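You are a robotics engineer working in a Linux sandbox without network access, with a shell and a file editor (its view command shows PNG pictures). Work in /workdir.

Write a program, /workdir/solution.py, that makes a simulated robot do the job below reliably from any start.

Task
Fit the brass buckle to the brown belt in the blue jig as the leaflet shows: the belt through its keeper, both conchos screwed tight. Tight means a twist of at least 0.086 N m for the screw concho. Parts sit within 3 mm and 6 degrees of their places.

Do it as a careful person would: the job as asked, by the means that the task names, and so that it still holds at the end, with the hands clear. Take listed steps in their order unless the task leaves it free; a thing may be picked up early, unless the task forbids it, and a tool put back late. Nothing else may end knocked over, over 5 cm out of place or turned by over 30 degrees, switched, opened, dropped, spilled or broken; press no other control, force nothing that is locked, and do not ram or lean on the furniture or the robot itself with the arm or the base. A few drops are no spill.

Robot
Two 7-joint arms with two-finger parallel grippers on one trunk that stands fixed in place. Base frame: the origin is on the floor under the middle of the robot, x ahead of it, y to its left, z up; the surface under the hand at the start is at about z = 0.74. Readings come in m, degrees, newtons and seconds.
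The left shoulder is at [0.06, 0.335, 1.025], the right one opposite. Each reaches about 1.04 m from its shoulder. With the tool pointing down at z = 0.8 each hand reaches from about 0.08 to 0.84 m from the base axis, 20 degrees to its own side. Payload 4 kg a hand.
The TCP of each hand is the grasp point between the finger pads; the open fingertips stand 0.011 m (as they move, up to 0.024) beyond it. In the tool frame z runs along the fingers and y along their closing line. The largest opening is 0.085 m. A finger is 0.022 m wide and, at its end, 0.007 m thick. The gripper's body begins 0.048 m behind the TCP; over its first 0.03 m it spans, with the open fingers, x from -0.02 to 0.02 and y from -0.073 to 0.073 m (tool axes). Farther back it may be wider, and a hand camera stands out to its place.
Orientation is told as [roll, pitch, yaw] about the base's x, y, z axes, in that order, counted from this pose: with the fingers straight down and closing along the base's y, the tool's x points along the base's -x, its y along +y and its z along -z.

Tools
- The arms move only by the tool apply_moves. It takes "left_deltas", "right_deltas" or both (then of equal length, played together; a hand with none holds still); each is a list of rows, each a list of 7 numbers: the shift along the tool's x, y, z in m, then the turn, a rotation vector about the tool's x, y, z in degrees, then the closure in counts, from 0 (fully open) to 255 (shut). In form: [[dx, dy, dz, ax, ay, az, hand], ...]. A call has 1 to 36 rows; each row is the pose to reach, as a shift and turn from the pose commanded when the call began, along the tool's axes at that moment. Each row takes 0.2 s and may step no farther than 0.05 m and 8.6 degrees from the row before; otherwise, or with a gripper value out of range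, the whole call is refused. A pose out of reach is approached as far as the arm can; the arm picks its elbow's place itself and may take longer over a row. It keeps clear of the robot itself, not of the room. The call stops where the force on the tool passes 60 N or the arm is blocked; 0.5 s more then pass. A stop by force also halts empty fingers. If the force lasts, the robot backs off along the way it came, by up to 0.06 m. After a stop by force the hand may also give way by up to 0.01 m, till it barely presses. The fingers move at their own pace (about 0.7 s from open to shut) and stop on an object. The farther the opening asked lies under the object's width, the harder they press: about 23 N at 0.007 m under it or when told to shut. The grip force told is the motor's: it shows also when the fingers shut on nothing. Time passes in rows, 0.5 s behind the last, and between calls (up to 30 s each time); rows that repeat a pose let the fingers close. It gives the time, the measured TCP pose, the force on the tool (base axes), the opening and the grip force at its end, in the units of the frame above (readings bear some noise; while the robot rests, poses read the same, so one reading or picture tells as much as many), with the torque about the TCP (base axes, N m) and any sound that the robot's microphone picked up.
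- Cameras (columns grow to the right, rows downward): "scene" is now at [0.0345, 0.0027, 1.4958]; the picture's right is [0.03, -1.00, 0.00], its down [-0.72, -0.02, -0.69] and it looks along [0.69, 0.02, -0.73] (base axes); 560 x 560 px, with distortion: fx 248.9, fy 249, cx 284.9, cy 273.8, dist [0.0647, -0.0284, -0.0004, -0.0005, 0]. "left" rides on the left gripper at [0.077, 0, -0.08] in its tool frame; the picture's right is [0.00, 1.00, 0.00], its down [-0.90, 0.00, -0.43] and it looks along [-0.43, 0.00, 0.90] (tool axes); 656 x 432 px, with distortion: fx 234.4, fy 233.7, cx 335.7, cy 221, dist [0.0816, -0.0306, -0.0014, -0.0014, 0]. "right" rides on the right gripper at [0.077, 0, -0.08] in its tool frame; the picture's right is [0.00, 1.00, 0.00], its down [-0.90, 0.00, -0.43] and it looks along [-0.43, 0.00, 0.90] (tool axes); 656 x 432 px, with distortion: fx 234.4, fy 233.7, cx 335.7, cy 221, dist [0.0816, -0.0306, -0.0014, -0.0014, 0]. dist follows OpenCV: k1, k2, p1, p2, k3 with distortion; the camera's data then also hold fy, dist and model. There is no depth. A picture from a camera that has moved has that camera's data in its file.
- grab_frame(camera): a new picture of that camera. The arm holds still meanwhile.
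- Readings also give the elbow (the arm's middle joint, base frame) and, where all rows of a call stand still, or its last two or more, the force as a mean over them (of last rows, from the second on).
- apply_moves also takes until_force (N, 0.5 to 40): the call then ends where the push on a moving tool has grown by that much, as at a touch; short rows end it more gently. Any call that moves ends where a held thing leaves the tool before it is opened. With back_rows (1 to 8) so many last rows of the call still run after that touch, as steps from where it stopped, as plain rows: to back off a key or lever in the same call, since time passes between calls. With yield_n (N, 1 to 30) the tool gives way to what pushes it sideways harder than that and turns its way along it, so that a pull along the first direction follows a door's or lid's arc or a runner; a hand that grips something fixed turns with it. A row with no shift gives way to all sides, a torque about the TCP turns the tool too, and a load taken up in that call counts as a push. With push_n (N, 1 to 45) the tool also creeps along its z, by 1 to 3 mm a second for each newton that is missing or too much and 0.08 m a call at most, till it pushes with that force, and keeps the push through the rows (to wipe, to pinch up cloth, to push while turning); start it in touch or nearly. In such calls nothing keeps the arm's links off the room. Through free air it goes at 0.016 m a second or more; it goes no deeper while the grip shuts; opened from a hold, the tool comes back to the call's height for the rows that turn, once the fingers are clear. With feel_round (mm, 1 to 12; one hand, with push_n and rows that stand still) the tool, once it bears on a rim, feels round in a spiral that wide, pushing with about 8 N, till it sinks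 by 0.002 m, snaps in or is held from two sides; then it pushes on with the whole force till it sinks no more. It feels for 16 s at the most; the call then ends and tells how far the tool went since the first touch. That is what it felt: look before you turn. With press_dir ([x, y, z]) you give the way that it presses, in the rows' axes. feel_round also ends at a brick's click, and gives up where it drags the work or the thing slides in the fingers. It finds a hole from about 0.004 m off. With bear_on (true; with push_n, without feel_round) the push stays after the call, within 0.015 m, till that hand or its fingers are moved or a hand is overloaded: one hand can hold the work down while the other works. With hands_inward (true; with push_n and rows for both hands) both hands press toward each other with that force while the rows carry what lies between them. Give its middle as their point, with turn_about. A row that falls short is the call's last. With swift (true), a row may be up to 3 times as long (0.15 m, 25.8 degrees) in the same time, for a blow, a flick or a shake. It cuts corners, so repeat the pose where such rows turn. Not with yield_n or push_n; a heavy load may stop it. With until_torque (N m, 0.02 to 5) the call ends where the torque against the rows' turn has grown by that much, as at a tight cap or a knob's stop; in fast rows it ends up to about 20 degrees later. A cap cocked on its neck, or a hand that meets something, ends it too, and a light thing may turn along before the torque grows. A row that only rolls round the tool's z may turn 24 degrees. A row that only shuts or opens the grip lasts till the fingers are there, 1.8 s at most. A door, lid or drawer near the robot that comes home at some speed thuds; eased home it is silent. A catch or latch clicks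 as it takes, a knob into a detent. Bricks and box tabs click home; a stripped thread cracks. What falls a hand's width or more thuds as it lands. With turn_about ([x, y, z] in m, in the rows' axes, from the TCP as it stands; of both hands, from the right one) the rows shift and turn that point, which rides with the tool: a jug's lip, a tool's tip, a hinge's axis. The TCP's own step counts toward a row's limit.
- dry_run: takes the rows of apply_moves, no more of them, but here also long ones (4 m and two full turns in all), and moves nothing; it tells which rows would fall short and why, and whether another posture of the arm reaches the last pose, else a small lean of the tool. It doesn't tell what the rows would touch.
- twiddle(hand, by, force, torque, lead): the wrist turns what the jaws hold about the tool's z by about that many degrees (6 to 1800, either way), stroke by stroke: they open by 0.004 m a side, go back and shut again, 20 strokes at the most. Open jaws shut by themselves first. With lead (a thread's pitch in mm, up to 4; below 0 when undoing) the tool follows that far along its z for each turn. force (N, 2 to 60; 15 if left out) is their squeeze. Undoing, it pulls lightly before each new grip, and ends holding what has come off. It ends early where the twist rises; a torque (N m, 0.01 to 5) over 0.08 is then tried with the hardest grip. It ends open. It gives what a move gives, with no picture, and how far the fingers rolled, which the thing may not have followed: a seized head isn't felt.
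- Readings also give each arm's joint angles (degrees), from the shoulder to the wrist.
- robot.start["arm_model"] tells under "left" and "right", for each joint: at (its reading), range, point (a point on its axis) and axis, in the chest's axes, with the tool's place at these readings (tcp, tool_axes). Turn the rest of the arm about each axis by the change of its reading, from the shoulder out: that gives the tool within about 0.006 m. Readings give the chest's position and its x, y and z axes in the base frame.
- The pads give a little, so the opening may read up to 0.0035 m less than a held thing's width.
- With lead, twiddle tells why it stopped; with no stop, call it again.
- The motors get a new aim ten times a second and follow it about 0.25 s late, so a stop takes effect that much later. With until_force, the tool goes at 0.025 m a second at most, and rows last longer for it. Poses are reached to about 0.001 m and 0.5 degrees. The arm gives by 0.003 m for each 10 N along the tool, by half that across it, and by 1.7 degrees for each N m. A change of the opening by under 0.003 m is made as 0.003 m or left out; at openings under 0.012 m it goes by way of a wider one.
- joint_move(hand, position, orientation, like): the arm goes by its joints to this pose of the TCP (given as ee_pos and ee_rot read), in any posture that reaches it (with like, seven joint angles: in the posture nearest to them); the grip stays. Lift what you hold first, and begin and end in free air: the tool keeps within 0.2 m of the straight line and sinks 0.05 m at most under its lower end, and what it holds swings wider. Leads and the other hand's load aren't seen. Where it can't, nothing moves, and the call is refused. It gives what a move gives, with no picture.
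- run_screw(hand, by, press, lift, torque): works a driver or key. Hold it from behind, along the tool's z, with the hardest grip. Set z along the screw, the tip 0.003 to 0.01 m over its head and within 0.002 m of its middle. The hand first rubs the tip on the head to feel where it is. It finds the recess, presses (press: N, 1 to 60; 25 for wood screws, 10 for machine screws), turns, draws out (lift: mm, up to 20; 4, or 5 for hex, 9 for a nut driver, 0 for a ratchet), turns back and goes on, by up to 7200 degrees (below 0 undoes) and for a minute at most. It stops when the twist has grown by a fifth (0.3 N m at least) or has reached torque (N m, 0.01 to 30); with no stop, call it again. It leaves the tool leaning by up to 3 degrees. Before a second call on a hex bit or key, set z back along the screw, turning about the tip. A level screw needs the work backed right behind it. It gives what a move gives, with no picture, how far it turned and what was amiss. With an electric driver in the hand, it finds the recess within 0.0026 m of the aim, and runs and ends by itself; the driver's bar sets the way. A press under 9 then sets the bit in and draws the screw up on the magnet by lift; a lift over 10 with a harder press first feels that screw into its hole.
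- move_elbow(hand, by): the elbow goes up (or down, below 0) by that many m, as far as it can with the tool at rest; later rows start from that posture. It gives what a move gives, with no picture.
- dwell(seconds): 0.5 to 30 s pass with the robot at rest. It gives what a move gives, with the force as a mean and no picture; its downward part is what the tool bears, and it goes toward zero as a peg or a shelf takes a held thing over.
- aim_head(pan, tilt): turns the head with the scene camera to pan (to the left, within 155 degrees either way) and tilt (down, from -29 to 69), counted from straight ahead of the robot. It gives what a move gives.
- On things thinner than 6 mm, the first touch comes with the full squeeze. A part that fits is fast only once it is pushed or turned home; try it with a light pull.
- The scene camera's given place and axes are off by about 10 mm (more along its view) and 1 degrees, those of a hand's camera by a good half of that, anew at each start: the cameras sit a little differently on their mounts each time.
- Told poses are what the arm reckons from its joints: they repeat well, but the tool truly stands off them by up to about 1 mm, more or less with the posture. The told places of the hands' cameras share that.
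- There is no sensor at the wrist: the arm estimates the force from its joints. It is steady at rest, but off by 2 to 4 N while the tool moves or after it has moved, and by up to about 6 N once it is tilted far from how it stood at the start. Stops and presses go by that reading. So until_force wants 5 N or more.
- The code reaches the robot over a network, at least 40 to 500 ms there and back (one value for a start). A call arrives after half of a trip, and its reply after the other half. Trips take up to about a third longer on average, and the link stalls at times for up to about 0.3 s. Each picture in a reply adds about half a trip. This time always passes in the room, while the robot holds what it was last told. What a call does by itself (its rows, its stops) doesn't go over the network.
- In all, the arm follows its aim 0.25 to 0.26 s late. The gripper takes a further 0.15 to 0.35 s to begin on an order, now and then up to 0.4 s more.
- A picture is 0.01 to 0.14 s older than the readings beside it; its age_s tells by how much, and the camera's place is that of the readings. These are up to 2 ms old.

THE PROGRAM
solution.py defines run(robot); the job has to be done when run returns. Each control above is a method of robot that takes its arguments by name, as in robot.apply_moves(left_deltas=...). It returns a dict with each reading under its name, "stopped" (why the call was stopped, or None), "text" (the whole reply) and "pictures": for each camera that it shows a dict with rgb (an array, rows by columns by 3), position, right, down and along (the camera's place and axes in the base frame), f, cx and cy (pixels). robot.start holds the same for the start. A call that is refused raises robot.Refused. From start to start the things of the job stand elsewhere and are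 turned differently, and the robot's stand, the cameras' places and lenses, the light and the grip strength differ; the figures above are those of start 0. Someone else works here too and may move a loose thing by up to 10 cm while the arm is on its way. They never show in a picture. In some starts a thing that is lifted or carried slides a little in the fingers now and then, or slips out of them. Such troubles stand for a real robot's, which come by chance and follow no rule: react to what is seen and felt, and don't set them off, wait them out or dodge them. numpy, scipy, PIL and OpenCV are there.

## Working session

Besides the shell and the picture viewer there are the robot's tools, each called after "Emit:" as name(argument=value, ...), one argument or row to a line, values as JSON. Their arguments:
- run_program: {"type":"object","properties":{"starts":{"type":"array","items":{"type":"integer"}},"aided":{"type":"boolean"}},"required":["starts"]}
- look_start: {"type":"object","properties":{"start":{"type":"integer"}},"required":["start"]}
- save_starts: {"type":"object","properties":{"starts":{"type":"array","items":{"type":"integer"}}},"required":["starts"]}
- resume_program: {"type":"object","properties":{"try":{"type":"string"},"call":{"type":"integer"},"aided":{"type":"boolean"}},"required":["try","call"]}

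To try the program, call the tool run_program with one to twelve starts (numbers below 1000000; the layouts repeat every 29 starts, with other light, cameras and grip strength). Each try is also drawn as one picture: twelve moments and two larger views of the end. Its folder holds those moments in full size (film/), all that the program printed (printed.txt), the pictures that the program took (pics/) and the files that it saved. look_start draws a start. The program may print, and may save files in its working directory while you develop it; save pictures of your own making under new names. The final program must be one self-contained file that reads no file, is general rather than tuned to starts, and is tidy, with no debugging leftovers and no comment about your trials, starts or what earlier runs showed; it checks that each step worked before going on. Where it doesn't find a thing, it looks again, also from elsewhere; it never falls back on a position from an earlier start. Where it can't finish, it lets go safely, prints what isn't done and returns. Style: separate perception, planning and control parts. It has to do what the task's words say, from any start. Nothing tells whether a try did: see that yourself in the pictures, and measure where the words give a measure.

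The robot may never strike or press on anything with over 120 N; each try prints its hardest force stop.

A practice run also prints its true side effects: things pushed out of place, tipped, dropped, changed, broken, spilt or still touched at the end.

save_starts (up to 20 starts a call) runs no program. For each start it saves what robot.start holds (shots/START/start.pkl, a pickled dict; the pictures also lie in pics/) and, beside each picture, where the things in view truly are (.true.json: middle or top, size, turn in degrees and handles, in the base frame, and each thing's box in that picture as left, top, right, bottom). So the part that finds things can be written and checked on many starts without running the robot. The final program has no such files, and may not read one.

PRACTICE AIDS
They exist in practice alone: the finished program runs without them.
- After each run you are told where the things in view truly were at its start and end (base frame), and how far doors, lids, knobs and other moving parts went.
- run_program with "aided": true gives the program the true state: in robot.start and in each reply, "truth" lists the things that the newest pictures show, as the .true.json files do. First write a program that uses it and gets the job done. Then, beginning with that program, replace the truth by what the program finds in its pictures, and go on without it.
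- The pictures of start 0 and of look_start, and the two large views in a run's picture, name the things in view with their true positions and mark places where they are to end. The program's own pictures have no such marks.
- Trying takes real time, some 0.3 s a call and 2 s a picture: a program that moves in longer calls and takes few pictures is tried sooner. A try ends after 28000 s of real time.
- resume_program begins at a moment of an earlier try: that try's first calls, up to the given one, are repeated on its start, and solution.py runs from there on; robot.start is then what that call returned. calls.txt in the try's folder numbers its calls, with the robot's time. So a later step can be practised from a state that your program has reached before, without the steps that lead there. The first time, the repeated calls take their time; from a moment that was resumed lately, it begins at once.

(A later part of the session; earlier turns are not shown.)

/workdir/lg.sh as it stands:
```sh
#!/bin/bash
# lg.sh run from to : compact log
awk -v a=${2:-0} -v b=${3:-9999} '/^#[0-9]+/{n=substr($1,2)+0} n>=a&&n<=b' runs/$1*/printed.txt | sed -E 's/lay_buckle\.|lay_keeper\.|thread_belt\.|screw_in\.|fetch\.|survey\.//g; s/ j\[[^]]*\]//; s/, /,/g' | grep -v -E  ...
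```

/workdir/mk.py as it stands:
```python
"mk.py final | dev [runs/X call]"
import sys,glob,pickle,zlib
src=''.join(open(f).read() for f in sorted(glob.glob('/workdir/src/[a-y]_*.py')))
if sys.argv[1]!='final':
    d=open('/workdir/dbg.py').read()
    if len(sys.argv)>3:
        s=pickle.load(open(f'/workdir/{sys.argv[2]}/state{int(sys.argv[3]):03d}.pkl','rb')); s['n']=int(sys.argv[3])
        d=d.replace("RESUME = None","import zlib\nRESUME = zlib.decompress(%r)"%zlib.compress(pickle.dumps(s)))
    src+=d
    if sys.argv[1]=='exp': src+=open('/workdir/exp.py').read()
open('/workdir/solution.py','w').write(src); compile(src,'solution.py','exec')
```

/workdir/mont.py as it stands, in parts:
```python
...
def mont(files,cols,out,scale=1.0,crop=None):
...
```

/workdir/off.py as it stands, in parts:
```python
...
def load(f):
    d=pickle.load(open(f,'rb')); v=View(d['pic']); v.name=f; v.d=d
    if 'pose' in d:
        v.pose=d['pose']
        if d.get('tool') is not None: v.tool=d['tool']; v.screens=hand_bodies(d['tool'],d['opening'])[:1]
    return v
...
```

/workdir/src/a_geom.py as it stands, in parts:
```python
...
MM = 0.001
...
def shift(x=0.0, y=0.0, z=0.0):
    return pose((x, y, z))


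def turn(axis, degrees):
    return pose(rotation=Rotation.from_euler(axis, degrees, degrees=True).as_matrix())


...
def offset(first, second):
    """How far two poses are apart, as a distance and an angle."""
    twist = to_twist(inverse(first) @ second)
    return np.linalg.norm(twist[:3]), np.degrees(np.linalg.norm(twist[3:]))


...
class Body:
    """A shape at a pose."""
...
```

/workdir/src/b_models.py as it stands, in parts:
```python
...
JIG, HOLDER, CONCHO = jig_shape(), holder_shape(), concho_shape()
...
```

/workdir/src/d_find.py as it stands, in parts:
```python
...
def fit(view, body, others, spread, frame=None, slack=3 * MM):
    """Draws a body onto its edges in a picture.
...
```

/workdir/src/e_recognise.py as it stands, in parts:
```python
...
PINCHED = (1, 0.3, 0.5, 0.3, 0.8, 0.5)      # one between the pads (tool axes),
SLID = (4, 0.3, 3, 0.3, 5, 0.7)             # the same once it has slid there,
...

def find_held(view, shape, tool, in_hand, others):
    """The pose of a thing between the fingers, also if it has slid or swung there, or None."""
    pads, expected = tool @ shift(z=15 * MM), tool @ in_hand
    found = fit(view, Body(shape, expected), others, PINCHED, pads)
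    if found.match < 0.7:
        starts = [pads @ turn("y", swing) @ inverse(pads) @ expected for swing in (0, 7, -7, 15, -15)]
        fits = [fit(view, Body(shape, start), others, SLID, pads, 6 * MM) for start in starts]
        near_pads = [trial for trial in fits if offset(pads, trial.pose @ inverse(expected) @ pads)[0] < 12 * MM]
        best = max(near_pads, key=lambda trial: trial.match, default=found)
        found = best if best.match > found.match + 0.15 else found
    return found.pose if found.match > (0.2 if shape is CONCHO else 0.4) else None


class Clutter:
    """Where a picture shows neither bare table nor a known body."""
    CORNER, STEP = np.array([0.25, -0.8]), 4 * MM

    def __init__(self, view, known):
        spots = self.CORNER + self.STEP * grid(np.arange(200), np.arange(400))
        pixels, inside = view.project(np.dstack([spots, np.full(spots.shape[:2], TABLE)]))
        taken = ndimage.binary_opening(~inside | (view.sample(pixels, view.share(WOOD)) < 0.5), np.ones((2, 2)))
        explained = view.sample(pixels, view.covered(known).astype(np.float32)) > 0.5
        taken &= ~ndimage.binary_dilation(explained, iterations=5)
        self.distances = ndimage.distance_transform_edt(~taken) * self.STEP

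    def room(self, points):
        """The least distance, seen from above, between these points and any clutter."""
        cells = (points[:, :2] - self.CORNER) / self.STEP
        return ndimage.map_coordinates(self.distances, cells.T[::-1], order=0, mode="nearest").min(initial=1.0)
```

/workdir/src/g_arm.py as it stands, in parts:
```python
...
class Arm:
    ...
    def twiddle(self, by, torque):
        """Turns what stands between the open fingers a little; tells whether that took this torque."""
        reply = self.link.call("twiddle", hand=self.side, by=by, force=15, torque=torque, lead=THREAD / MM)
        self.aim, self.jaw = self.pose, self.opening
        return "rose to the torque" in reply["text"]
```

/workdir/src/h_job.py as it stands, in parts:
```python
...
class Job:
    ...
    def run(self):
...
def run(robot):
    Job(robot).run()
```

Emit:
resume_program(
  try="runs/018_start0",
  call=139,
  aided=true,
)

```text
start 0: the program ran to its end; ended at 658 s after 86 calls; force stops 0; side effects: none; picture: runs/019_start0/film.png
truly, at the start (base frame, m): brass buckle middle [0.561, 0.2, 0.744], turned -167.0 degrees; belt keeper middle [0.662, 0.275, 0.747], turned 11.0 degrees; drilled belt strap middle [0.511, -0.033, 0.773], turned -110.0 degrees; screw concho middle [0.705, -0.214, 0.758], turned -90.0 degrees; screw concho middle [0.705, -0.266, 0.758], turned -90.0 degrees; brass buckle prong middle [0.604, 0.21, 0.751], turned to -0.0 degrees (shut 0.0, open 75.0)
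truly, at the end (base frame, m): brass buckle middle [0.705, 0.052, 0.765], turned -90.0 degrees; belt keeper middle [0.705, -0.038, 0.769], turned -89.0 degrees; drilled belt strap middle [0.705, -0.029, 0.797], turned -90.0 degrees; screw concho middle [0.705, 0.042, 0.77], turned 90.0 degrees; screw concho middle [0.705, -0.002, 0.77], turned 90.0 degrees; thumb nut middle [0.605, 0.55, 0.747], turned -90.0 degrees; thumb nut middle [0.605, 0.475, 0.747], turned -90.0 degrees; stop pin middle [0.68, 0.545, 0.761], turned -90.0 degrees; drive punch middle [0.77, 0.567, 0.782], turned -90.0 degrees; drive punch middle [0.77, 0.531, 0.782], turned -90.0 degrees; drive punch middle [0.77, 0.495, 0.782], turned -90.0 degrees; drive punch middle [0.77, 0.459, 0.782], turned -90.0 degrees; drive punch middle [0.77, 0.423, 0.782], turned -90.0 degrees
truly, parts that move: brass buckle prong turns from 0 (shut) to 75 (open) degrees: -0 at the start, -0 to -0 on the way, -0 at the end
1430.0 0.12 True
#205 588s r screw_in.move [704.0, -4.7, 794.5] [0.0, 13.8, -98.3] j[12, 65, 55] F[1.6, 0.2, 2.0] o32.8/0
#206 LOOK right screw_in
    T [([0.705, 0.042, 0.77], 90.0, 0), ([0.705, -0.002, 0.77], 91.0, 0)]
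#207 593s r screw_in.move [703.6, -3.2, 795.4] [0.0, 13.8, -143.4] j[7, 51, 7] F[1.5, 1.0, 1.6] o32.8/0
#208 598s r screw_in.twiddle [703.0, -3.8, 796.1] [-4.8, 13.0, -163.5] j[3, 51, -10] F[1.0, 0.8, 1.5] o32.8/0 fingers rolled: 20.0 strokes: 1
    TW 1430.0 0.2 False
#209 603s r screw_in.move [703.9, -5.2, 795.1] [0.1, 13.9, -98.4] j[12, 64, 55] F[1.7, 0.8, 0.6] o32.8/0
#210 LOOK right screw_in
    T [([0.705, 0.042, 0.77], 90.0, 0), ([0.705, -0.002, 0.77], 91.0, 0)]
#211 607s r screw_in.move [702.3, -3.0, 795.6] [0.0, 14.3, -142.9] j[7, 50, 8] F[2.0, 0.5, 0.7] o32.8/0
#212 614s r screw_in.twiddle [702.9, -3.7, 795.1] [-5.0, 13.2, -163.6] j[2, 50, -10] F[0.4, 1.3, 0.9] o32.8/0 fingers rolled: 20.0 strokes: 1
    TW 1430.0 0.3 False
#213 619s r screw_in.move [704.0, -4.3, 795.1] [0.2, 14.1, -98.1] j[11, 64, 55] F[1.7, -0.4, 0.6] o32.8/0
#214 LOOK right screw_in
    T [([0.705, 0.042, 0.77], 90.0, 0), ([0.705, -0.002, 0.77], 90.0, 0)]
#215 623s r screw_in.move [702.8, -3.9, 795.0] [0.0, 13.7, -142.7] j[6, 51, 8] F[0.8, 0.3, 2.0] o32.8/0
#216 628s r screw_in.twiddle [702.5, -4.1, 795.1] [-4.5, 13.2, -163.6] j[1, 50, -10] F[1.6, 0.8, 1.5] o32.8/0 fingers rolled: 20.0 strokes: 1
    TW 1430.0 0.45 False
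#217 633s r screw_in.move [704.0, -4.3, 794.4] [-0.2, 14.1, -98.2] j[10, 65, 56] F[1.8, 0.1, 1.8] o32.8/0
#218 LOOK right screw_in
    T [([0.705, 0.042, 0.77], 89.0, 0), ([0.705, -0.002, 0.77], 90.0, 0)]
#219 637s r screw_in.move [703.2, -3.7, 796.2] [-0.2, 14.0, -142.6] j[5, 50, 9] F[1.3, 0.8, 1.0] o32.8/0
#220 643s r screw_in.twiddle [703.3, -3.5, 795.0] [-5.1, 13.2, -163.5] j[0, 50, -9] F[0.7, 0.3, 0.0] o32.8/0 fingers rolled: 20.0 strokes: 1
    TW 1430.0 0.6 False
#221 648s r screw_in.move [704.1, -4.6, 795.2] [-0.3, 13.7, -98.3] j[10, 65, 56] F[2.3, 1.0, 0.5] o32.8/0
#222 LOOK right screw_in
    T [([0.705, 0.042, 0.77], 90.0, 0), ([0.705, -0.002, 0.77], 90.0, 0)]
#223 650s r screw_in.rise.move [704.2, -4.6, 820.8] [-0.3, 13.7, -98.3] j[9, 68, 56] F[1.0, 0.4, 1.4] o32.8/0
=== STEP after call 223; missing: 0
#224 652s r free_hand.rise.move [704.1, -4.8, 850.8] [-0.3, 13.7, -98.3] j[9, 72, 55] F[1.2, 0.9, 0.5] o32.8/0
#225 658s r park.travel [400.8, -561.1, 997.6] [-0.1, 0.2, 145.3] j[-4, 67, 4] F[-0.2, 0.3, 0.5] o32.8/0
The job is done.
```

```bash
cd /workdir && grep -E "    T \[|TW|twiddle|held|short" runs/019_start0/printed.txt | sed -E 's/T \[\(\[0.705, 0.042, 0.77\], [0-9.]+, 0\), //; s/^#.*o[0-9.]+\/[0-9]+//' | cut -c1-200
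```

```text
     short -0.2
     held concho m0.62 [703.9, -265.5, 772.6] h5.6 t0.9 d[-0.4, -0.1, -0.9] | true [0.705, -0.266] z0.767 h-90.0 t0
     held concho m0.46 [703.8, -2.2, 789.5] h81.9 t0.3 d[0.2, -0.1, -0.4] | true [0.705, -0.002] z0.784 h-14.0 t1
     held concho m0.34 SLID [705.6, -1.5, 780.4] h81.8 t15.4 d[4.4, 0.1, -16.2] | true [0.706, -0.002] z0.773 h-14.0 t1
     held concho m0.49 [704.6, -3.5, 776.3] h82.1 t0.3 d[-2.1, -0.1, -0.0] | true [0.706, -0.003] z0.767 h-13.0 t16
     short 3.0
     short -1.1
    T [([0.705, 0.041, 0.77], 90.0, 0), ([0.705, -0.003, 0.773], -16.0, 0)]
 fingers rolled: 20.0 strokes: 1
    TW 0.0 0.12 False
    T [([0.705, 0.041, 0.77], 90.0, 0), ([0.705, -0.003, 0.773], -36.0, 0)]
    T [([0.705, 0.041, 0.77], 90.0, 0), ([0.705, -0.003, 0.772], -141.0, 0)]
    ([0.705, -0.002, 0.772], 115.0, 0)]
 fingers rolled: 20.0 strokes: 1
    TW 220.0 0.12 False
    ([0.705, -0.002, 0.772], 96.0, 0)]
    T [([0.705, 0.041, 0.77], 90.0, 0), ([0.705, -0.003, 0.772], -13.0, 0)]
    T [([0.705, 0.041, 0.77], 89.0, 0), ([0.705, -0.003, 0.772], -122.0, 0)]
    T [([0.705, 0.041, 0.77], 90.0, 0), ([0.705, -0.003, 0.771], 129.0, 0)]
    ([0.705, -0.002, 0.771], 20.0, 0)]
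 fingers rolled: 20.0 strokes: 1
    TW 660.0 0.12 False
    ([0.705, -0.002, 0.771], 2.0, 0)]
    T [([0.705, 0.041, 0.77], 90.0, 0), ([0.705, -0.003, 0.771], -106.0, 0)]
    ([0.705, -0.002, 0.771], 146.0, 0)]
    ([0.705, -0.002, 0.77], 35.0, 0)]
    ([0.705, -0.002, 0.77], -72.0, 0)]
 fingers rolled: 20.0 strokes: 1
    TW 1100.0 0.12 False
    ([0.705, -0.002, 0.77], -90.0, 0)]
    T [([0.706, 0.042, 0.77], 90.0, 0), ([0.706, -0.002, 0.77], 161.0, 0)]
    ([0.705, -0.002, 0.77], 91.0, 0)]
    ([0.705, -0.002, 0.77], 90.0, 0)]
 fingers rolled: 2.0 strokes: 2 stopped: the twist at the wrist rose to the torque asked for
    TW 1430.0 0.12 True
    ([0.705, -0.002, 0.77], 91.0, 0)]
 fingers rolled: 20.0 strokes: 1
    TW 1430.0 0.2 False
    ([0.705, -0.002, 0.77], 91.0, 0)]
 fingers rolled: 20.0 strokes: 1
    TW 1430.0 0.3 False
    ([0.705, -0.002, 0.77], 90.0, 0)]
 fingers rolled: 20.0 strokes: 1
    TW 1430.0 0.45 False
    ([0.705, -0.002, 0.77], 90.0, 0)]
 fingers rolled: 20.0 strokes: 1
    TW 1430.0 0.6 False
    ([0.705, -0.002, 0.77], 90.0, 0)]
```

```bash
cd /workdir && python3 - <<'E'
p='src/e_recognise.py'; s=open(p).read()
a=s.index("def find_held"); b=s.index("class Clutter")
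s=s[:a]+'''def find_held(view, shape, tool, in_hand, others):
    """The pose of a thing between the fingers, also if it has slid or swung there, or None.

    A small thing's swing does not show in its outline, so only its slide is looked for."""
    pads, expected = tool @ shift(z=15 * MM), tool @ in_hand
    found = fit(view, Body(shape, expected), others, PINCHED, pads)
    if found.match < 0.7:
        if shape.radius > 30 * MM:
            moves, spread, slack = [turn("y", swing) for swing in (0, 7, -7, 15, -15)], SLID, 6 * MM
        else:
            moves, spread, slack = [shift(x * MM) for x in (2.5, -2.5, 5, -5, 8, -8)], PINCHED, 2 * MM
        fits = [fit(view, Body(shape, pads @ move @ inverse(pads) @ expected), others, spread, pads, slack)
                for move in moves]
        near_pads = [trial for trial in fits if offset(pads, trial.pose @ inverse(expected) @ pads)[0] < 12 * MM]
        best = max(near_pads, key=lambda trial: trial.match, default=found)
        found = best if best.match > found.match + 0.15 else found
    return found.pose if found.match > (0.2 if shape is CONCHO else 0.4) else None


'''+s[b:]
open(p,'w').write(s)
p='src/g_arm.py'; s=open(p).read()
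s=s.replace("force=15, torque","force=25, torque")
open(p,'w').write(s)
E
cat > sm.sh <<'E'
#!/bin/bash
# sm.sh run... : summary
for r in "$@"; do for d in runs/${r}_*; do echo "== $d"; grep -E "TROUBLE|SLID|FAIL|plan |STEP|short -?[1-9]|Error|Not done|job is done|twiddle" $d/printed.txt | sed -E 's/^#([0-9]+).*o[0-9.]+\/[0-9]+/#\1/; s/, /,/g; s/^ +//' | cut -c1-${W:-150}; done; done
E
chmod +x sm.sh; python3 mk.py dev
```

```text
(no output)
```

Emit:
run_program(
  starts=[1,2,3,4],
  aided=true,
)

```text
start 1: the program ran to its end; ended at 574 s after 190 calls; force stops 0; side effects: none; picture: runs/020_start1/film.png
truly, at the start (base frame, m): brass buckle middle [0.51, 0.246, 0.744], turned 137.0 degrees; belt keeper middle [0.571, 0.377, 0.747], turned 123.0 degrees; drilled belt strap middle [0.487, 0.052, 0.773], turned -107.0 degrees; screw concho middle [0.655, -0.114, 0.758], turned -90.0 degrees; screw concho middle [0.655, -0.166, 0.758], turned -90.0 degrees; brass buckle prong middle [0.543, 0.216, 0.751], turned to -0.0 degrees (shut 0.0, open 75.0)
truly, at the end (base frame, m): brass buckle middle [0.655, 0.152, 0.765], turned -89.0 degrees; belt keeper middle [0.655, 0.062, 0.769], turned -90.0 degrees; drilled belt strap middle [0.655, 0.069, 0.797], turned -90.0 degrees; screw concho middle [0.655, 0.142, 0.77], turned 89.0 degrees; screw concho middle [0.655, 0.098, 0.77], turned 70.0 degrees; thumb nut middle [0.555, 0.575, 0.747], turned -90.0 degrees; thumb nut middle [0.555, 0.65, 0.747], turned -90.0 degrees; stop pin middle [0.63, 0.645, 0.761], turned -90.0 degrees; drive punch middle [0.72, 0.559, 0.782], turned -90.0 degrees; drive punch middle [0.72, 0.595, 0.782], turned -90.0 degrees; drive punch middle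 [0.72, 0.523, 0.782], turned -90.0 degrees; drive punch middle [0.72, 0.631, 0.782], turned -90.0 degrees; drive punch middle [0.72, 0.667, 0.782], turned -90.0 degrees
truly, parts that move: brass buckle prong turns from 0 (shut) to 75 (open) degrees: -0 at the start, -0 to -0 on the way, -0 at the end
2, -56] F[0.0, -1.2, -0.7] o30.4/0
#171 456s l screw_in.turn_tight [652.8, 96.0, 797.5] [-0.1, 17.9, -151.4] j[-2, 43, -55] F[0.3, 0.0, 0.3] o30.4/0
#172 463s l screw_in.turn_tight [652.7, 95.4, 798.5] [0.1, 18.0, -151.6] j[-3, 43, -55] F[-0.7, 0.1, -1.1] o30.4/0
#173 470s l screw_in.turn_tight [652.9, 95.4, 798.5] [0.2, 18.0, -151.1] j[-3, 43, -55] F[-0.5, 0.1, -0.7] o30.4/0
#174 477s l screw_in.turn_tight [652.2, 95.7, 798.7] [0.1, 18.0, -151.3] j[-4, 42, -54] F[-0.6, -1.3, -0.8] o30.4/0
#175 484s l screw_in.turn_tight [652.5, 97.1, 797.3] [-0.3, 17.8, -151.5] j[-2, 43, -55] F[-1.2, 0.5, 0.2] o30.4/0
#176 491s l screw_in.turn_tight [652.2, 95.6, 797.3] [-0.1, 18.1, -151.4] j[-3, 42, -55] F[0.0, -0.9, -1.5] o30.4/0
#177 498s l screw_in.turn_tight [652.4, 95.9, 796.5] [0.0, 17.9, -151.2] j[-3, 43, -55] F[0.0, 0.9, -0.8] o30.4/0
#178 505s l screw_in.turn_tight [652.1, 96.2, 797.9] [-0.1, 18.3, -151.4] j[-2, 42, -56] F[-1.3, -0.2, -0.4] o30.4/0
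#179 512s l screw_in.turn_tight [652.6, 96.0, 796.7] [-0.2, 18.0, -151.5] j[-3, 43, -55] F[0.1, -0.5, -0.1] o30.4/0
#180 519s l screw_in.turn_tight [652.1, 96.0, 795.9] [-0.1, 18.1, -151.4] j[-3, 42, -55] F[0.6, -0.7, -0.5] o30.4/0
#181 526s l screw_in.turn_tight [653.0, 96.2, 797.3] [0.3, 17.9, -151.2] j[-2, 42, -55] F[-0.5, -0.1, 0.7] o30.4/0
#182 533s l screw_in.turn_tight [652.4, 96.5, 796.3] [-0.1, 18.0, -151.6] j[-2, 42, -55] F[0.0, 0.3, 0.0] o30.4/0
#183 540s l screw_in.turn_tight [651.3, 95.3, 795.8] [0.2, 17.9, -151.3] j[-3, 42, -55] F[-0.7, 0.0, 0.5] o30.4/0
#184 546s l screw_in.turn_tight [652.8, 96.3, 795.6] [-0.3, 17.9, -151.3] j[-3, 43, -55] F[-0.2, 0.6, 0.0] o30.8/0
#185 550s l screw_in.turn_tight.move [652.1, 98.2, 795.1] [-0.2, 18.3, 168.6] j[5, 29, -16] F[0.2, -0.7, -2.3] o30.8/0
#186 562s l screw_in.turn_tight.twiddle [651.8, 98.3, 796.3] [0.3, 18.6, 167.8] j[5, 28, -14] F[-1.0, -0.7, -0.5] o32.4/0 fingers rolled: 1.0 strokes: 2 stopped: the twist at the wrist rose to the torque asked for
#187 566s l screw_in.turn_tight.move [652.4, 95.6, 795.6] [0.1, 18.2, -151.7] j[-4, 42, -54] F[0.4, 0.6, 0.4] o32.4/0
#188 567s l screw_in.turn_tight.rise.move [652.3, 95.5, 821.0] [0.1, 18.2, -151.7] j[-3, 45, -54] F[-0.1, 1.5, -1.2] o32.4/0
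=== STEP after call 188; missing: 0
#189 569s l free_hand.rise.move [652.6, 95.8, 850.9] [0.1, 18.1, -151.7] j[-3, 48, -53] F[-0.5, -0.5, -0.8] o32.4/0
#190 574s l park.travel [398.9, 558.8, 1002.5] [-0.2, 0.1, -144.9] j[-8, 69, 7] F[-1.4, -0.5, -0.9] o32.4/0
The job is done.

start 2: the program ran to its end; ended at 624 s after 206 calls; force stops 0; side effects: none; picture: runs/020_start2/film.png
truly, at the start (base frame, m): brass buckle middle [0.568, 0.056, 0.744], turned -41.0 degrees; belt keeper middle [0.718, 0.087, 0.747], turned 38.0 degrees; drilled belt strap middle [0.565, -0.249, 0.773], turned -111.0 degrees; screw concho middle [0.705, -0.314, 0.758], turned -90.0 degrees; screw concho middle [0.705, -0.366, 0.758], turned -90.0 degrees; thumb nut middle [0.605, 0.45, 0.747], turned -90.0 degrees; stop pin middle [0.68, 0.445, 0.761], turned -90.0 degrees; thumb nut middle [0.605, 0.375, 0.747], turned -90.0 degrees; drive punch middle [0.77, 0.467, 0.782], turned -90.0 degrees; drive punch middle [0.77, 0.431, 0.782], turned -90.0 degrees; drive punch middle [0.77, 0.395, 0.782], turned -90.0 degrees
truly, at the end (base frame, m): brass buckle middle [0.705, -0.048, 0.765], turned -90.0 degrees; belt keeper middle [0.705, -0.138, 0.769], turned 90.0 degrees; drilled belt strap middle [0.706, -0.129, 0.797], turned -89.0 degrees; screw concho middle [0.705, -0.058, 0.77], turned 80.0 degrees; screw concho middle [0.705, -0.102, 0.77], turned 76.0 degrees; thumb nut middle [0.605, 0.45, 0.747], turned -90.0 degrees; thumb nut middle [0.605, 0.375, 0.747], turned -90.0 degrees
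truly, parts that move: brass buckle prong turns from 0 (shut) to 75 (open) degrees: -0 at the start, -0 to -0 on the way, -0 at the end
h_down.feel [704.0, -104.6, 797.0] [0.0, 10.7, -101.0] j[14, 62, 56] F[-0.4, -0.6, 2.0] o22.0/44 stopped in row 14 (right hand): force
     short -1.5
#188 498s r screw_in.release.let_go.set_jaw [704.0, -104.5, 797.0] [0.0, 10.7, -101.0] j[14, 62, 56] F[-0.3, -0.5, 1.5] o31.3/0
#189 506s r screw_in.turn_tight [704.7, -104.9, 798.5] [-0.1, 10.0, -100.6] j[14, 63, 57] F[-0.2, -1.1, 1.0] o31.3/0
#190 514s r screw_in.turn_tight [704.2, -104.4, 797.5] [0.2, 10.1, -100.3] j[14, 62, 57] F[0.6, 0.8, 2.2] o31.3/0
#191 522s r screw_in.turn_tight [704.5, -104.1, 796.6] [0.2, 10.1, -100.7] j[14, 62, 56] F[0.0, 0.5, 2.7] o31.3/0
#192 530s r screw_in.turn_tight [704.5, -104.2, 796.6] [-0.2, 10.0, -100.7] j[14, 63, 57] F[0.4, 0.8, 0.6] o31.3/0
#193 538s r screw_in.turn_tight [704.8, -104.7, 797.7] [-0.1, 9.7, -100.4] j[13, 64, 57] F[1.4, 0.0, 2.0] o31.3/0
#194 546s r screw_in.turn_tight [704.6, -104.8, 796.6] [0.1, 10.4, -100.7] j[14, 62, 57] F[0.3, 0.7, -0.3] o31.3/0
#195 554s r screw_in.turn_tight [704.1, -104.9, 796.4] [0.2, 9.7, -100.4] j[14, 63, 57] F[0.3, 0.3, 1.4] o31.7/0
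#196 561s r screw_in.turn_tight [704.8, -105.1, 796.1] [-0.1, 9.9, -100.7] j[13, 63, 57] F[1.0, -0.3, 1.6] o31.3/0
#197 569s r screw_in.turn_tight [704.6, -104.4, 795.1] [0.0, 10.1, -100.6] j[14, 63, 57] F[1.5, 0.5, 0.7] o31.3/0
#198 577s r screw_in.turn_tight [704.5, -104.9, 795.8] [0.2, 10.1, -100.8] j[14, 62, 57] F[0.5, 0.3, 0.6] o31.3/0
#199 585s r screw_in.turn_tight [704.4, -104.3, 794.7] [-0.2, 9.7, -100.2] j[15, 64, 57] F[1.2, -0.2, 0.8] o31.3/0
#200 593s r screw_in.turn_tight [704.6, -104.8, 795.3] [0.1, 10.1, -100.6] j[14, 62, 57] F[-0.3, -1.0, 1.4] o31.0/0
#201 597s r screw_in.turn_tight.move [703.2, -102.4, 794.9] [-0.3, 9.9, -150.6] j[6, 52, 7] F[0.4, 1.1, 0.9] o31.0/0
#202 609s r screw_in.turn_tight.twiddle [703.4, -103.2, 795.5] [-1.9, 9.7, -158.3] j[4, 52, 1] F[0.4, 0.4, 1.8] o32.4/0 fingers rolled: 7.0 strokes: 2 stopped: the twist at the wrist rose to the torque asked for
#203 614s r screw_in.turn_tight.move [704.3, -105.1, 794.6] [0.1, 10.0, -100.8] j[14, 62, 57] F[1.2, 0.6, 1.6] o32.4/0
#204 616s r screw_in.turn_tight.rise.move [704.5, -104.4, 820.5] [0.1, 10.0, -100.8] j[13, 65, 57] F[-0.5, 0.0, 0.3] o32.4/0
=== STEP after call 204; missing: 0
#205 618s r free_hand.rise.move [704.5, -104.6, 850.3] [0.1, 10.0, -100.8] j[13, 69, 57] F[0.6, -0.3, 0.7] o32.4/0
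#206 624s r park.travel [401.1, -560.4, 1000.8] [0.0, 0.2, 145.3] j[-3, 68, 2] F[0.8, 0.7, 0.5] o32.4/0
The job is done.

start 3: the program ran to its end; ended at 1048 s after 443 calls; force stops 0; side effects: none; picture: runs/020_start3/film.png
truly, at the start (base frame, m): brass buckle middle [0.788, 0.283, 0.744], turned -172.0 degrees; belt keeper middle [0.583, 0.129, 0.747], turned 67.0 degrees; drilled belt strap middle [0.561, -0.13, 0.773], turned -124.0 degrees; screw concho middle [0.705, -0.214, 0.758], turned -90.0 degrees; screw concho middle [0.705, -0.266, 0.758], turned -90.0 degrees; thumb nut middle [0.605, 0.475, 0.747], turned -90.0 degrees; drive punch middle [0.77, 0.423, 0.782], turned -90.0 degrees; brass buckle prong middle [0.832, 0.289, 0.751], turned to -0.0 degrees (shut 0.0, open 75.0)
truly, at the end (base frame, m): brass buckle middle [0.705, 0.052, 0.764], turned -90.0 degrees; belt keeper middle [0.705, -0.038, 0.769], turned -90.0 degrees; drilled belt strap middle [0.706, -0.029, 0.797], turned -90.0 degrees; screw concho middle [0.696, -0.246, 0.765], turned 142.0 degrees; screw concho middle [0.705, -0.267, 0.758], turned -90.0 degrees; thumb nut middle [0.605, 0.55, 0.747], turned -90.0 degrees; thumb nut middle [0.605, 0.475, 0.747], turned -90.0 degrees; drive punch middle [0.77, 0.567, 0.782], turned -90.0 degrees; drive punch middle [0.77, 0.531, 0.782], turned -90.0 degrees; drive punch middle [0.77, 0.495, 0.782], turned -90.0 degrees; drive punch middle [0.77, 0.423, 0.782], turned -90.0 degrees
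truly, parts that move: brass buckle prong turns from 0 (shut) to 75 (open) degrees: -0 at the start, -0 to -0 on the way, -0 at the end
1] h106.6 t0.0 moved 0.7/4.1 | true [0.705, -0.038] z0.761 h-90.0 t0
     search keeper 0.42 [606.7, 527.0, 762.0] h118.6 t0.0; 0.40 [605.5, 461.4, 762.0] h109.4 t0.0;
     FAIL keeper m0.17 c0.51 [605.7, 523.5, 765.2] h121.2 t6.4 moved 4.8/7.0 | true [0.705, -0.038] z0.761 h-90.0 t0
     FAIL keeper m0.38 c0.72 [607.6, 457.7, 767.1] h102.2 t12.8 moved 6.6/14.8 | true [0.705, -0.038] z0.761 h-90.0 t0
#429 1016s l lay_keeper.fetch.hunt.view_of.travel [454.2, 156.5, 853.3] [0.1, 20.1, 156.5] j[-39, 14, 38] F[-1.7, -1.1, -0.4] o60.5/0
#430 LOOK left lay_keeper.fetch.hunt.view_of
     search keeper
     search keeper
#431 1020s l lay_keeper.fetch.hunt.view_of.travel [641.7, 146.3, 851.4] [-0.1, 20.1, 162.4] j[-37, 34, 30] F[-0.6, 1.2, 1.5] o60.5/0
#432 LOOK left lay_keeper.fetch.hunt.view_of
     search keeper 0.22 [613.2, 475.7, 740.0] h96.0 t0.0; 0.20 [693.5, -62.4, 740.0] h0.0 t0.0;
     search keeper 0.20 [622.6, 441.3, 762.0] h96.0 t0.0; 0.18 [717.8, -45.7, 762.0] h0.0 t0.0;
#433 1026s l lay_keeper.fetch.hunt.view_of.use.park.travel [401.1, 560.5, 999.9] [-0.1, -0.1, -145.1] j[-21, 72, 22] F[-0.3, 0.3, -1.8] o60.5/0
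#434 1030s r lay_keeper.fetch.hunt.view_of.travel [453.2, -155.2, 851.3] [0.2, 19.9, -156.1] j[56, 19, -54] F[-0.1, 1.0, 1.0] o60.1/0
#435 LOOK right lay_keeper.fetch.hunt.view_of
     search keeper
     search keeper
#436 1033s r lay_keeper.fetch.hunt.view_of.travel [641.3, -146.2, 850.8] [-0.2, 20.0, -162.6] j[47, 38, -36] F[0.3, 0.5, 2.1] o60.1/0
#437 LOOK right lay_keeper.fetch.hunt.view_of
     search keeper 0.18 [693.5, -31.6, 740.0] h12.0 t0.0;
     search keeper 0.18 [691.7, -27.3, 762.0] h0.0 t0.0;
#438 1037s r lay_keeper.fetch.hunt.view_of.travel [447.0, -305.1, 852.6] [-0.1, 20.0, -176.0] j[54, 12, -53] F[0.2, 0.7, 1.0] o60.1/0
#439 LOOK right lay_keeper.fetch.hunt.view_of
     search keeper
     search keeper
#440 1041s r lay_keeper.fetch.hunt.view_of.travel [637.3, -303.9, 851.3] [0.1, 20.0, -177.5] j[47, 33, -38] F[-0.2, 0.6, 1.2] o60.1/0
#441 LOOK right lay_keeper.fetch.hunt.view_of
     search keeper
     search keeper
!!! TROUBLE at 441: the keeper was not found
the keeper was not found
#442 1044s r free_hand.rise.move [638.0, -304.0, 881.1] [0.1, 20.1, -177.5] j[43, 37, -35] F[-0.3, 0.7, -1.4] o60.1/0
#443 1048s r park.travel [400.0, -560.2, 1000.3] [0.0, -0.1, 145.1] j[15, 70, -16] F[0.6, 1.1, 0.4] o60.1/0
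Not done: the keeper is not in its place; the first concho is not screwed tight; the second concho is not screwed tight

start 4: the program ran to its end; ended at 468 s after 156 calls; force stops 0; side effects: none; picture: runs/020_start4/film.png
truly, at the start (base frame, m): brass buckle middle [0.537, 0.115, 0.744], turned -80.0 degrees; belt keeper middle [0.79, -0.019, 0.747], turned -94.0 degrees; drilled belt strap middle [0.547, -0.123, 0.773], turned -123.0 degrees; screw concho middle [0.705, -0.214, 0.758], turned -90.0 degrees; screw concho middle [0.705, -0.266, 0.758], turned -90.0 degrees; brass buckle prong middle [0.529, 0.159, 0.751], turned to -0.0 degrees (shut 0.0, open 75.0)
truly, at the end (base frame, m): brass buckle middle [0.705, 0.052, 0.764], turned -90.0 degrees; belt keeper middle [0.712, -0.045, 0.773], turned -98.0 degrees; drilled belt strap middle [0.547, -0.123, 0.773], turned -123.0 degrees; screw concho middle [0.705, -0.214, 0.758], turned -90.0 degrees; screw concho middle [0.705, -0.266, 0.758], turned -90.0 degrees; thumb nut middle [0.605, 0.55, 0.747], turned -90.0 degrees; thumb nut middle [0.605, 0.475, 0.747], turned -90.0 degrees; stop pin middle [0.68, 0.545, 0.761], turned -90.0 degrees; drive punch middle [0.77, 0.567, 0.782], turned -90.0 degrees; drive punch middle [0.77, 0.531, 0.782], turned -90.0 degrees; drive punch middle [0.77, 0.495, 0.782], turned -90.0 degrees; drive punch middle [0.77, 0.459, 0.782], turned -90.0 degrees
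truly, parts that move: brass buckle prong turns from 0 (shut) to 75 (open) degrees: -0 at the start, -0 to -0 on the way, -0 at the end
view.view_of
     fit  jig m0.95 c0.85 [705.3, 0.9, 739.9] h-90.1 t0.0 moved 0.1/0.0
     fit  buckle m0.84 c0.92 [705.3, 52.5, 759.7] h-90.0 t0.1 moved 0.2/0.1 | true [0.705, 0.052] z0.76 h-90.0 t0
=== STEP after call 144; missing: 4
#145 433s l lay_keeper.fetch.hunt.view_of.use.park.travel [399.5, 559.5, 1001.2] [0.0, -0.1, -144.8] j[-5, 68, 4] F[0.6, -1.9, -0.5] o60.5/0
#146 437s r lay_keeper.fetch.hunt.view_of.travel [637.1, -79.0, 859.5] [0.2, 20.1, -156.4] j[31, 36, -24] F[0.6, -1.5, 0.4] o60.5/0
#147 LOOK right lay_keeper.fetch.hunt.view_of
     search keeper 0.77 [716.2, -43.1, 740.0] h81.3 t0.0;
     fit  keeper m0.95 c0.92 [717.7, -45.5, 740.1] h87.6 t0.0 moved 2.9/6.3 | true [0.712, -0.045] z0.764 h-98.0 t3
     plan keeper None
!!! TROUBLE at 147: the keeper cannot be reached where it lies
the keeper cannot be reached where it lies
=== STEP after call 147; missing: 4
#148 441s r review.free_hand.rise.move [637.4, -79.6, 889.9] [0.2, 20.1, -156.4] j[29, 40, -22] F[0.2, 0.6, -0.4] o60.5/0
#149 445s r review.view_of.use.park.travel [399.3, -560.4, 998.5] [-0.2, -0.2, 144.7] j[5, 68, -6] F[-0.6, -1.6, 0.0] o60.5/0
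#150 450s l review.view_of.travel [624.6, 67.8, 870.8] [-0.4, 20.1, 154.8] j[8, 33, -6] F[-0.7, -0.3, -1.9] o60.5/0
#151 LOOK left review.view_of
     fit  jig m0.96 c0.85 [705.1, 1.0, 740.0] h-90.1 t0.0 moved 0.2/0.0
     fit  buckle m0.85 c0.92 [705.2, 52.6, 759.8] h-90.0 t0.1 moved 0.2/0.1 | true [0.705, 0.052] z0.76 h-90.0 t0
=== STEP after call 151; missing: 4
#152 456s l lay_keeper.fetch.hunt.view_of.use.park.travel [400.1, 559.8, 999.5] [-0.1, -0.2, -145.1] j[-4, 68, 4] F[0.3, -0.6, -1.3] o60.5/0
#153 460s r lay_keeper.fetch.hunt.view_of.travel [635.7, -80.5, 858.6] [0.0, 20.1, -156.6] j[32, 36, -24] F[0.3, -0.8, 0.4] o60.5/0
#154 LOOK right lay_keeper.fetch.hunt.view_of
     search keeper 0.77 [716.4, -42.6, 740.0] h81.3 t0.0;
     fit  keeper m0.96 c0.92 [718.5, -42.3, 740.2] h79.2 t0.0 moved 2.1/2.1 | true [0.712, -0.045] z0.764 h-98.0 t3
     plan keeper None
!!! TROUBLE at 154: the keeper cannot be reached where it lies
the keeper cannot be reached where it lies
#155 463s r free_hand.rise.move [635.4, -80.1, 888.7] [0.0, 20.1, -156.6] j[30, 40, -23] F[0.0, 0.0, -1.8] o60.5/0
#156 468s r park.travel [400.6, -560.5, 1000.4] [0.0, -0.3, 144.8] j[5, 68, -6] F[0.2, 0.1, -0.8] o60.5/0
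Not done: the keeper is not in its place; the belt is not in its place; the first concho is not screwed tight; the second concho is not screwed tight
```

```bash
cd /workdir; ./sm.sh 020 | awk '/^==/ {if ($2 ~ /runs/) n=0} {n++} n<42'
```

```text
== runs/020_start1
=== STEP after call 0; missing: -
FAIL jig m0.23 c1.00 [659.7,91.5,738.6] h89.3 t2.4 moved 3.3/2.4
FAIL jig m0.36 c0.99 [659.8,90.6,739.4] h-90.3 t2.9 moved 2.3/2.9
FAIL jig m0.51 c0.92 [662.3,85.1,748.8] h89.9 t0.4 moved 13.0/0.7
FAIL jig m0.25 c0.83 [645.0,91.7,740.2] h-90.1 t0.8 moved 4.5/0.8
=== STEP after call 27; missing: 5
plan buckle ('left',12,180,0.87,None)
=== STEP after call 48; missing: 4
plan keeper ('left',12,0,0.0,None)
short 2.3
short 2.9
short 2.6
=== STEP after call 84; missing: 3
plan belt ('right',33,180,0.63,None)
=== STEP after call 122; missing: 2
plan concho ('left',10,-37,43,-77,0.04)
short -1.0
#152 fingers rolled: 2.0 strokes: 2 stopped: the twist at the wrist rose to the torque asked for
=== STEP after call 154; missing: 1
plan concho ('left',18,-40,29,-71,0.4)
short -1.7
#186 fingers rolled: 1.0 strokes: 2 stopped: the twist at the wrist rose to the torque asked for
=== STEP after call 188; missing: 0
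The job is done.
== runs/020_start2
=== STEP after call 0; missing: -
=== STEP after call 25; missing: 5
plan buckle ('left',12,0,0.56,None)
=== STEP after call 46; missing: 4
plan keeper ('right',12,0,1.19,None)
FAIL keeper m0.00 c0.00 [717.4,87.8,740.0] h39.0 t0.0 moved 0.0/0.0 | true [0.751,0.158] z0.74 h45.0 t0
plan keeper ('left',44,0,1.6,None)
!!! TROUBLE at 80: the keeper does not lie right in the jig
=== STEP after call 80; missing: 4
=== STEP after call 85; missing: 4
FAIL keeper m0.00 c0.00 [709.2,-138.9,740.0] h89.3 t0.0 moved 0.0/0.0 | true [0.704,-0.138] z0.761 h-90.0 t0
plan keeper ('right',12,0,0.31,None)
short -1.0
short -2.6
=== STEP after call 111; missing: 3
plan belt ('right',33,180,0.38,None)
=== STEP after call 143; missing: 2
plan concho ('right',10,1,83,-37,0.0)
#171 fingers rolled: 1.0 strokes: 2 stopped: the twist at the wrist rose to the torque asked for
=== STEP after call 173; missing: 1
plan concho ('right',10,-3,79,-41,0.0)
short -1.5
#202 fingers rolled: 7.0 strokes: 2 stopped: the twist at the wrist rose to the torque asked for
=== STEP after call 204; missing: 0
The job is done.
== runs/020_start3
=== STEP after call 0; missing: -
=== STEP after call 27; missing: 5
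plan buckle ('left',12,180,1.97,None)
=== STEP after call 48; missing: 4
plan keeper ('left',20,0,0.7,None)
FAIL keeper m0.00 c0.00 [584.1,128.7,740.0] h67.0 t0.0 moved 0.0/0.0 | true [0.588,0.069] z0.74 h71.0 t0
plan keeper ('left',20,0,0.7,None)
!!! TROUBLE at 66: the left arm did not get there: stopped in row 17 (left hand): the held thing left the tool; the commanded pose is now the measured
=== STEP after call 66; missing: 4
FAIL keeper m0.28 [652.6,8.7,800.9] h-13.3 t0.4 d[0.0,-0.0,0.0] | true [0.643,0.018] z0.74 h-1.0 t0
!!! TROUBLE at 68: the keeper is not between the fingers as it should be
=== STEP after call 73; missing: 4
plan keeper ('left',12,0,0.89,None)
=== STEP after call 98; missing: 3
plan belt ('right',33,180,0.83,None)
=== STEP after call 131; missing: 2
plan concho ('right',18,10,80,-20,0.4)
!!! TROUBLE at 139: the right arm did not get there: stopped in row 5 (right hand): the held thing left the tool; the commanded pose is now the measur
=== STEP after call 139; missing: 2
=== STEP after call 145; missing: 2
plan concho ('right',18,10,80,-20,0.4)
FAIL holder m0.45 c0.67 [705.0,-239.0,739.7] h91.2 t0.6 moved 0.7/0.2
FAIL concho m0.14 c0.00 [700.7,-208.9,852.0] h10.3 t0.0 moved 5.4/0.0 | true [0.696,-0.246] z0.756 h142.0 t180
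!!! TROUBLE at 149: the first concho is no longer where it was seen
=== STEP after call 149; missing: 2
FAIL keeper m0.54 c0.89 [705.0,-37.4,761.1] h-90.6 t0.0 moved 0.1/0.1 | true [0.705,-0.038] z0.761 h-90.0 t0
=== STEP after call 153; missing: 3
FAIL keeper m0.09 c0.59 [605.2,555.7,740.2] h70.3 t0.0 moved 0.6/5.0 | true [0.705,-0.038] z0.761 h-90.0 t0
FAIL keeper m0.14 c0.59 [603.4,483.0,740.2] h57.7 t0.0 moved 1.9/3.0 | true [0.705,-0.038] z0.761 h-90.0 t0
FAIL keeper m0.24 c0.51 [587.8,534.2,763.8] h52.6 t3.3 moved 3.2/5.8 | true [0.705,-0.038] z0.761 h-90.0 t0
FAIL keeper m0.23 c0.50 [584.4,466.4,767.0] h62.4 t5.6 moved 7.3/7.7 | true [0.705,-0.038] z0.761 h-90.0 t0
FAIL keeper m0.23 c0.59 [597.5,552.7,740.1] h114.2 t0.0 moved 1.8/4.9 | true [0.705,-0.038] z0.761 h-90.0 t0
FAIL keeper m0.22 c0.58 [610.7,482.1,740.3] h111.5 t0.1 moved 1.4/0.5 | true [0.705,-0.038] z0.761 h-90.0 t0
FAIL keeper m0.21 c0.51 [605.6,524.7,765.8] h111.8 t4.2 moved 5.9/5.7 | true [0.705,-0.038] z0.761 h-90.0 t0
!!! TROUBLE at 181: the keeper was not found
=== STEP after call 181; missing: 3
=== STEP after call 185; missing: 3
FAIL keeper m0.24 c0.59 [602.6,557.7,740.2] h61.5 t0.1 moved 2.4/4.2 | true [0.705,-0.038] z0.761 h-90.0 t0
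FAIL keeper m0.41 c0.58 [605.7,483.5,740.1] h42.0 t0.1 moved 0.8/2.0 | true [0.705,-0.038] z0.761 h-90.0 t0
FAIL keeper m0.15 c0.51 [585.4,532.8,765.0] h64.2 t4.3 moved 5.6/8.1 | true [0.705,-0.038] z0.761 h-90.0 t0
== runs/020_start4
=== STEP after call 0; missing: -
=== STEP after call 27; missing: 5
plan buckle ('left',12,0,0.0,None)
=== STEP after call 48; missing: 4
plan keeper ('right',20,90,2.49,None)
!!! TROUBLE at 60: the right arm did not get there: stopped in row 10 (right hand): the held thing left the tool; the commanded pose is now the measur
=== STEP after call 60; missing: 4
=== STEP after call 66; missing: 4
plan keeper None
!!! TROUBLE at 70: the keeper cannot be reached where it lies
=== STEP after call 70; missing: 4
=== STEP after call 74; missing: 4
plan keeper None
!!! TROUBLE at 77: the keeper cannot be reached where it lies
=== STEP after call 77; missing: 4
=== STEP after call 81; missing: 4
plan keeper None
!!! TROUBLE at 84: the keeper cannot be reached where it lies
=== STEP after call 84; missing: 4
=== STEP after call 88; missing: 4
plan keeper None
!!! TROUBLE at 91: the keeper cannot be reached where it lies
=== STEP after call 91; missing: 4
=== STEP after call 95; missing: 4
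plan keeper None
!!! TROUBLE at 98: the keeper cannot be reached where it lies
=== STEP after call 98; missing: 4
=== STEP after call 102; missing: 4
plan keeper None
!!! TROUBLE at 105: the keeper cannot be reached where it lies
=== STEP after call 105; missing: 4
=== STEP after call 109; missing: 4
plan keeper None
!!! TROUBLE at 112: the keeper cannot be reached where it lies
=== STEP after call 112; missing: 4
=== STEP after call 116; missing: 4
plan keeper None
!!! TROUBLE at 119: the keeper cannot be reached where it lies
=== STEP after call 119; missing: 4
=== STEP after call 123; missing: 4
```

```bash
cd /workdir && sed -i 's#runs/$1\*/printed.txt#$(ls -d runs/$1* | head -1)/printed.txt#; s/grep -v -E "LOOK|set_jaw"/grep -v -E "LOOK${X:-|set_jaw}"/' lg.sh && X='|xx' W=230 ./lg.sh 020_start3 58 68; echo; X='|xx' W=230 ./lg.sh 020_start3 132 141; echo; X='|xx' W=230 ./lg.sh 020_start4 49 62; grep -h -o "o[0-9.]*/[1-9][0-9]*" runs/020_start*/printed.txt | cut -d/ -f2 | sort -n | uniq -c | tr '\n' ' '
```

```text
#58 156s l pick.set_jaw [501.9,160.0,859.3] [-0.1,19.7,159.3] F[-1.0,-0.2,-0.2] o57.2/0
#59 161s l pick.travel [587.2,65.9,796.9] [0.2,19.8,-109.5] F[-0.4,1.4,0.8] o57.2/0
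     fit  keeper m0.92 c0.97 [588.2,69.1,739.3] h70.6 t0.1 moved 0.7/0.2 | true [0.588,0.069] z0.74 h71.0 t0
#61 163s l pick.move [587.2,65.9,797.0] [0.2,19.8,-109.5] F[-0.6,1.5,1.0] o57.2/0
#62 166s l pick.take.feel [587.8,66.7,772.5] [0.0,20.3,-109.5] F[1.0,2.0,0.2] o57.2/0
     short -0.4
#63 168s l pick.take.set_jaw [587.8,66.6,772.8] [0.0,20.3,-109.5] F[0.7,1.9,0.1] o38.4/34
#64 170s l carry.move [587.2,66.6,790.5] [0.0,20.3,-109.5] F[0.9,0.7,0.1] o38.4/34
     held keeper m0.98 [588.6,68.9,757.3] h70.7 t0.2 d[-0.0,0.4,-0.1] | true [0.588,0.069] z0.758 h70.0 t0
#66 174s l carry.travel [650.3,9.4,814.9] [-0.4,20.3,166.6] F[-0.1,0.5,0.0] o20.8/2 stopped in row 17 (left hand): the held thing left the tool; the commanded pose is now the measured one
!!! TROUBLE at 66: the left arm did not get there: stopped in row 17 (left hand): the held thing left the tool; the commanded pose is now the measured one
the left arm did not get there: stopped in row 17 (left hand): the held thing left the tool; the commanded pose is now the measured one
=== STEP after call 66; missing: 4
#67 176s l review.free_hand.put_aside.set_down.carry.move [650.1,9.1,833.7] [-0.4,20.3,166.6] F[0.5,-1.1,-0.8] o0.0/25
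     FAIL keeper m0.28 [652.6,8.7,800.9] h-13.3 t0.4 d[0.0,-0.0,0.0] | true [0.643,0.018] z0.74 h-1.0 t0
!!! TROUBLE at 68: the keeper is not between the fingers as it should be
the keeper is not between the fingers as it should be

#132 310s r travel [701.0,-214.1,805.5] [0.1,17.7,-169.8] F[0.4,0.6,1.7] o41.6/0
     fit  holder m0.68 c0.71 [705.1,-239.6,740.1] h91.0 t0.5 moved 1.1/0.9
     fit  concho m1.00 c0.97 [704.8,-213.4,756.1] h10.3 t0.0 moved 0.5/0.0 | true [0.705,-0.214] z0.749 h-90.0 t0
#134 312s r move [702.4,-214.1,799.7] [0.2,18.2,-169.8] F[0.3,1.4,0.8] o41.6/0
#135 315s r take.feel [701.8,-213.5,784.1] [0.2,18.2,-169.8] F[0.4,1.0,1.4] o41.6/0
     short 0.2
#136 317s r take.set_jaw [701.3,-214.0,783.9] [-0.2,17.8,-169.9] F[0.8,1.3,1.5] o21.6/34
#137 319s r carry.move [701.5,-214.1,802.1] [-0.2,17.8,-169.9] F[1.0,0.9,-2.0] o21.6/33
     held concho m0.67 [704.4,-212.5,774.3] h10.0 t0.8 d[-0.3,-0.0,-0.7] | true [0.705,-0.214] z0.767 h-90.0 t0
#139 322s r carry.travel [701.5,-214.3,879.8] [-0.2,17.9,-169.9] F[1.2,0.5,-0.4] o0.0/26 stopped in row 5 (right hand): the held thing left the tool; the commanded pose is now the measured one
!!! TROUBLE at 139: the right arm did not get there: stopped in row 5 (right hand): the held thing left the tool; the commanded pose is now the measured one
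the right arm did not get there: stopped in row 5 (right hand): the held thing left the tool; the commanded pose is now the measured one
=== STEP after call 139; missing: 2
#140 323s r review.free_hand.release.let_go.set_jaw [701.4,-214.2,880.1] [-0.2,17.8,-169.8] F[1.2,1.0,-0.7] o10.0/0
#141 325s r review.free_hand.rise.move [701.5,-214.5,910.2] [-0.2,17.9,-169.9] F[0.8,0.3,-0.3] o10.0/0

#49 136s l hunt.view_of.use.park.travel [400.8,559.7,1001.3] [-0.2,0.2,-145.4] F[0.5,-0.3,-1.4] o55.6/0
#50 141s r hunt.view_of.travel [708.9,-52.8,860.3] [0.0,20.2,-157.1] F[-0.7,-1.1,-1.7] o85.2/0
     search keeper 0.87 [789.9,-19.4,740.0] h86.7 t0.0; 0.07 [936.1,-73.8,740.0] h168.0 t0.0;
     fit  keeper m0.89 c0.94 [789.8,-19.0,740.2] h86.4 t0.1 moved 0.5/0.3 | true [0.79,-0.019] z0.74 h-94.0 t0
     plan keeper ('right',20,90,2.49,None)
#52 144s r pick.set_jaw [709.0,-53.0,860.4] [-0.1,20.2,-157.1] F[-0.7,-1.1,-1.7] o29.6/0
#53 147s r pick.travel [786.3,-19.2,799.9] [0.1,19.8,176.6] F[0.4,-1.1,0.3] o29.6/0
     fit  keeper m0.98 c0.93 [789.6,-19.3,739.6] h-93.2 t0.0 moved 0.5/0.3 | true [0.79,-0.019] z0.74 h-94.0 t0
#55 149s r pick.move [786.3,-19.0,800.2] [0.1,19.8,176.6] F[0.3,-1.1,0.4] o29.6/0
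#56 152s r pick.take.feel [785.7,-18.9,773.2] [0.0,20.2,176.6] F[1.1,-0.8,-1.5] o29.6/0
     short -0.2
#57 153s r pick.take.set_jaw [785.9,-18.9,773.7] [0.0,20.2,177.1] F[0.2,-1.1,-1.1] o12.0/27
#58 155s r carry.move [785.8,-18.9,791.8] [0.0,20.3,177.1] F[0.3,-1.7,-1.2] o12.0/27
     held keeper m0.99 [789.4,-19.2,758.0] h-93.3 t0.1 d[-0.1,0.1,-0.1] | true [0.79,-0.019] z0.758 h-93.0 t0
#60 159s r carry.travel [701.3,-46.1,817.2] [0.0,20.5,-179.9] F[0.6,-1.3,-0.1] o0.0/21 stopped in row 10 (right hand): the held thing left the tool; the commanded pose is now the measured one
!!! TROUBLE at 60: the right arm did not get there: stopped in row 10 (right hand): the held thing left the tool; the commanded pose is now the measured one
the right arm did not get there: stopped in row 10 (right hand): the held thing left the tool; the commanded pose is now the measured one
=== STEP after call 60; missing: 4
#61 160s r review.free_hand.release.let_go.set_jaw [701.2,-46.1,817.3] [0.0,20.4,-179.9] F[1.0,-0.8,-0.8] o10.0/0
#62 162s r review.free_hand.rise.move [701.7,-45.4,847.5] [0.0,20.4,-179.9] F[0.5,-1.2,-0.7] o10.0/0
      1 2       1 21       1 25       3 26       7 27      13 30      41 31       6 33      28 34      20 43      33 44 
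```

```bash
cd /workdir && python3 - <<'E'
from refine import *
ims=[]
for f in ('020_start3/v068','020_start3/v149','020_start4/v070','020_start3/v153'):
    v=load(f'runs/{f}.pkl'); ims.append(np.clip(v.rgb*1.2,0,255).astype(np.uint8)[:,:,::-1])
mont(ims,2,'v/m.png',1.2)
E
```

```text
(no output)
```

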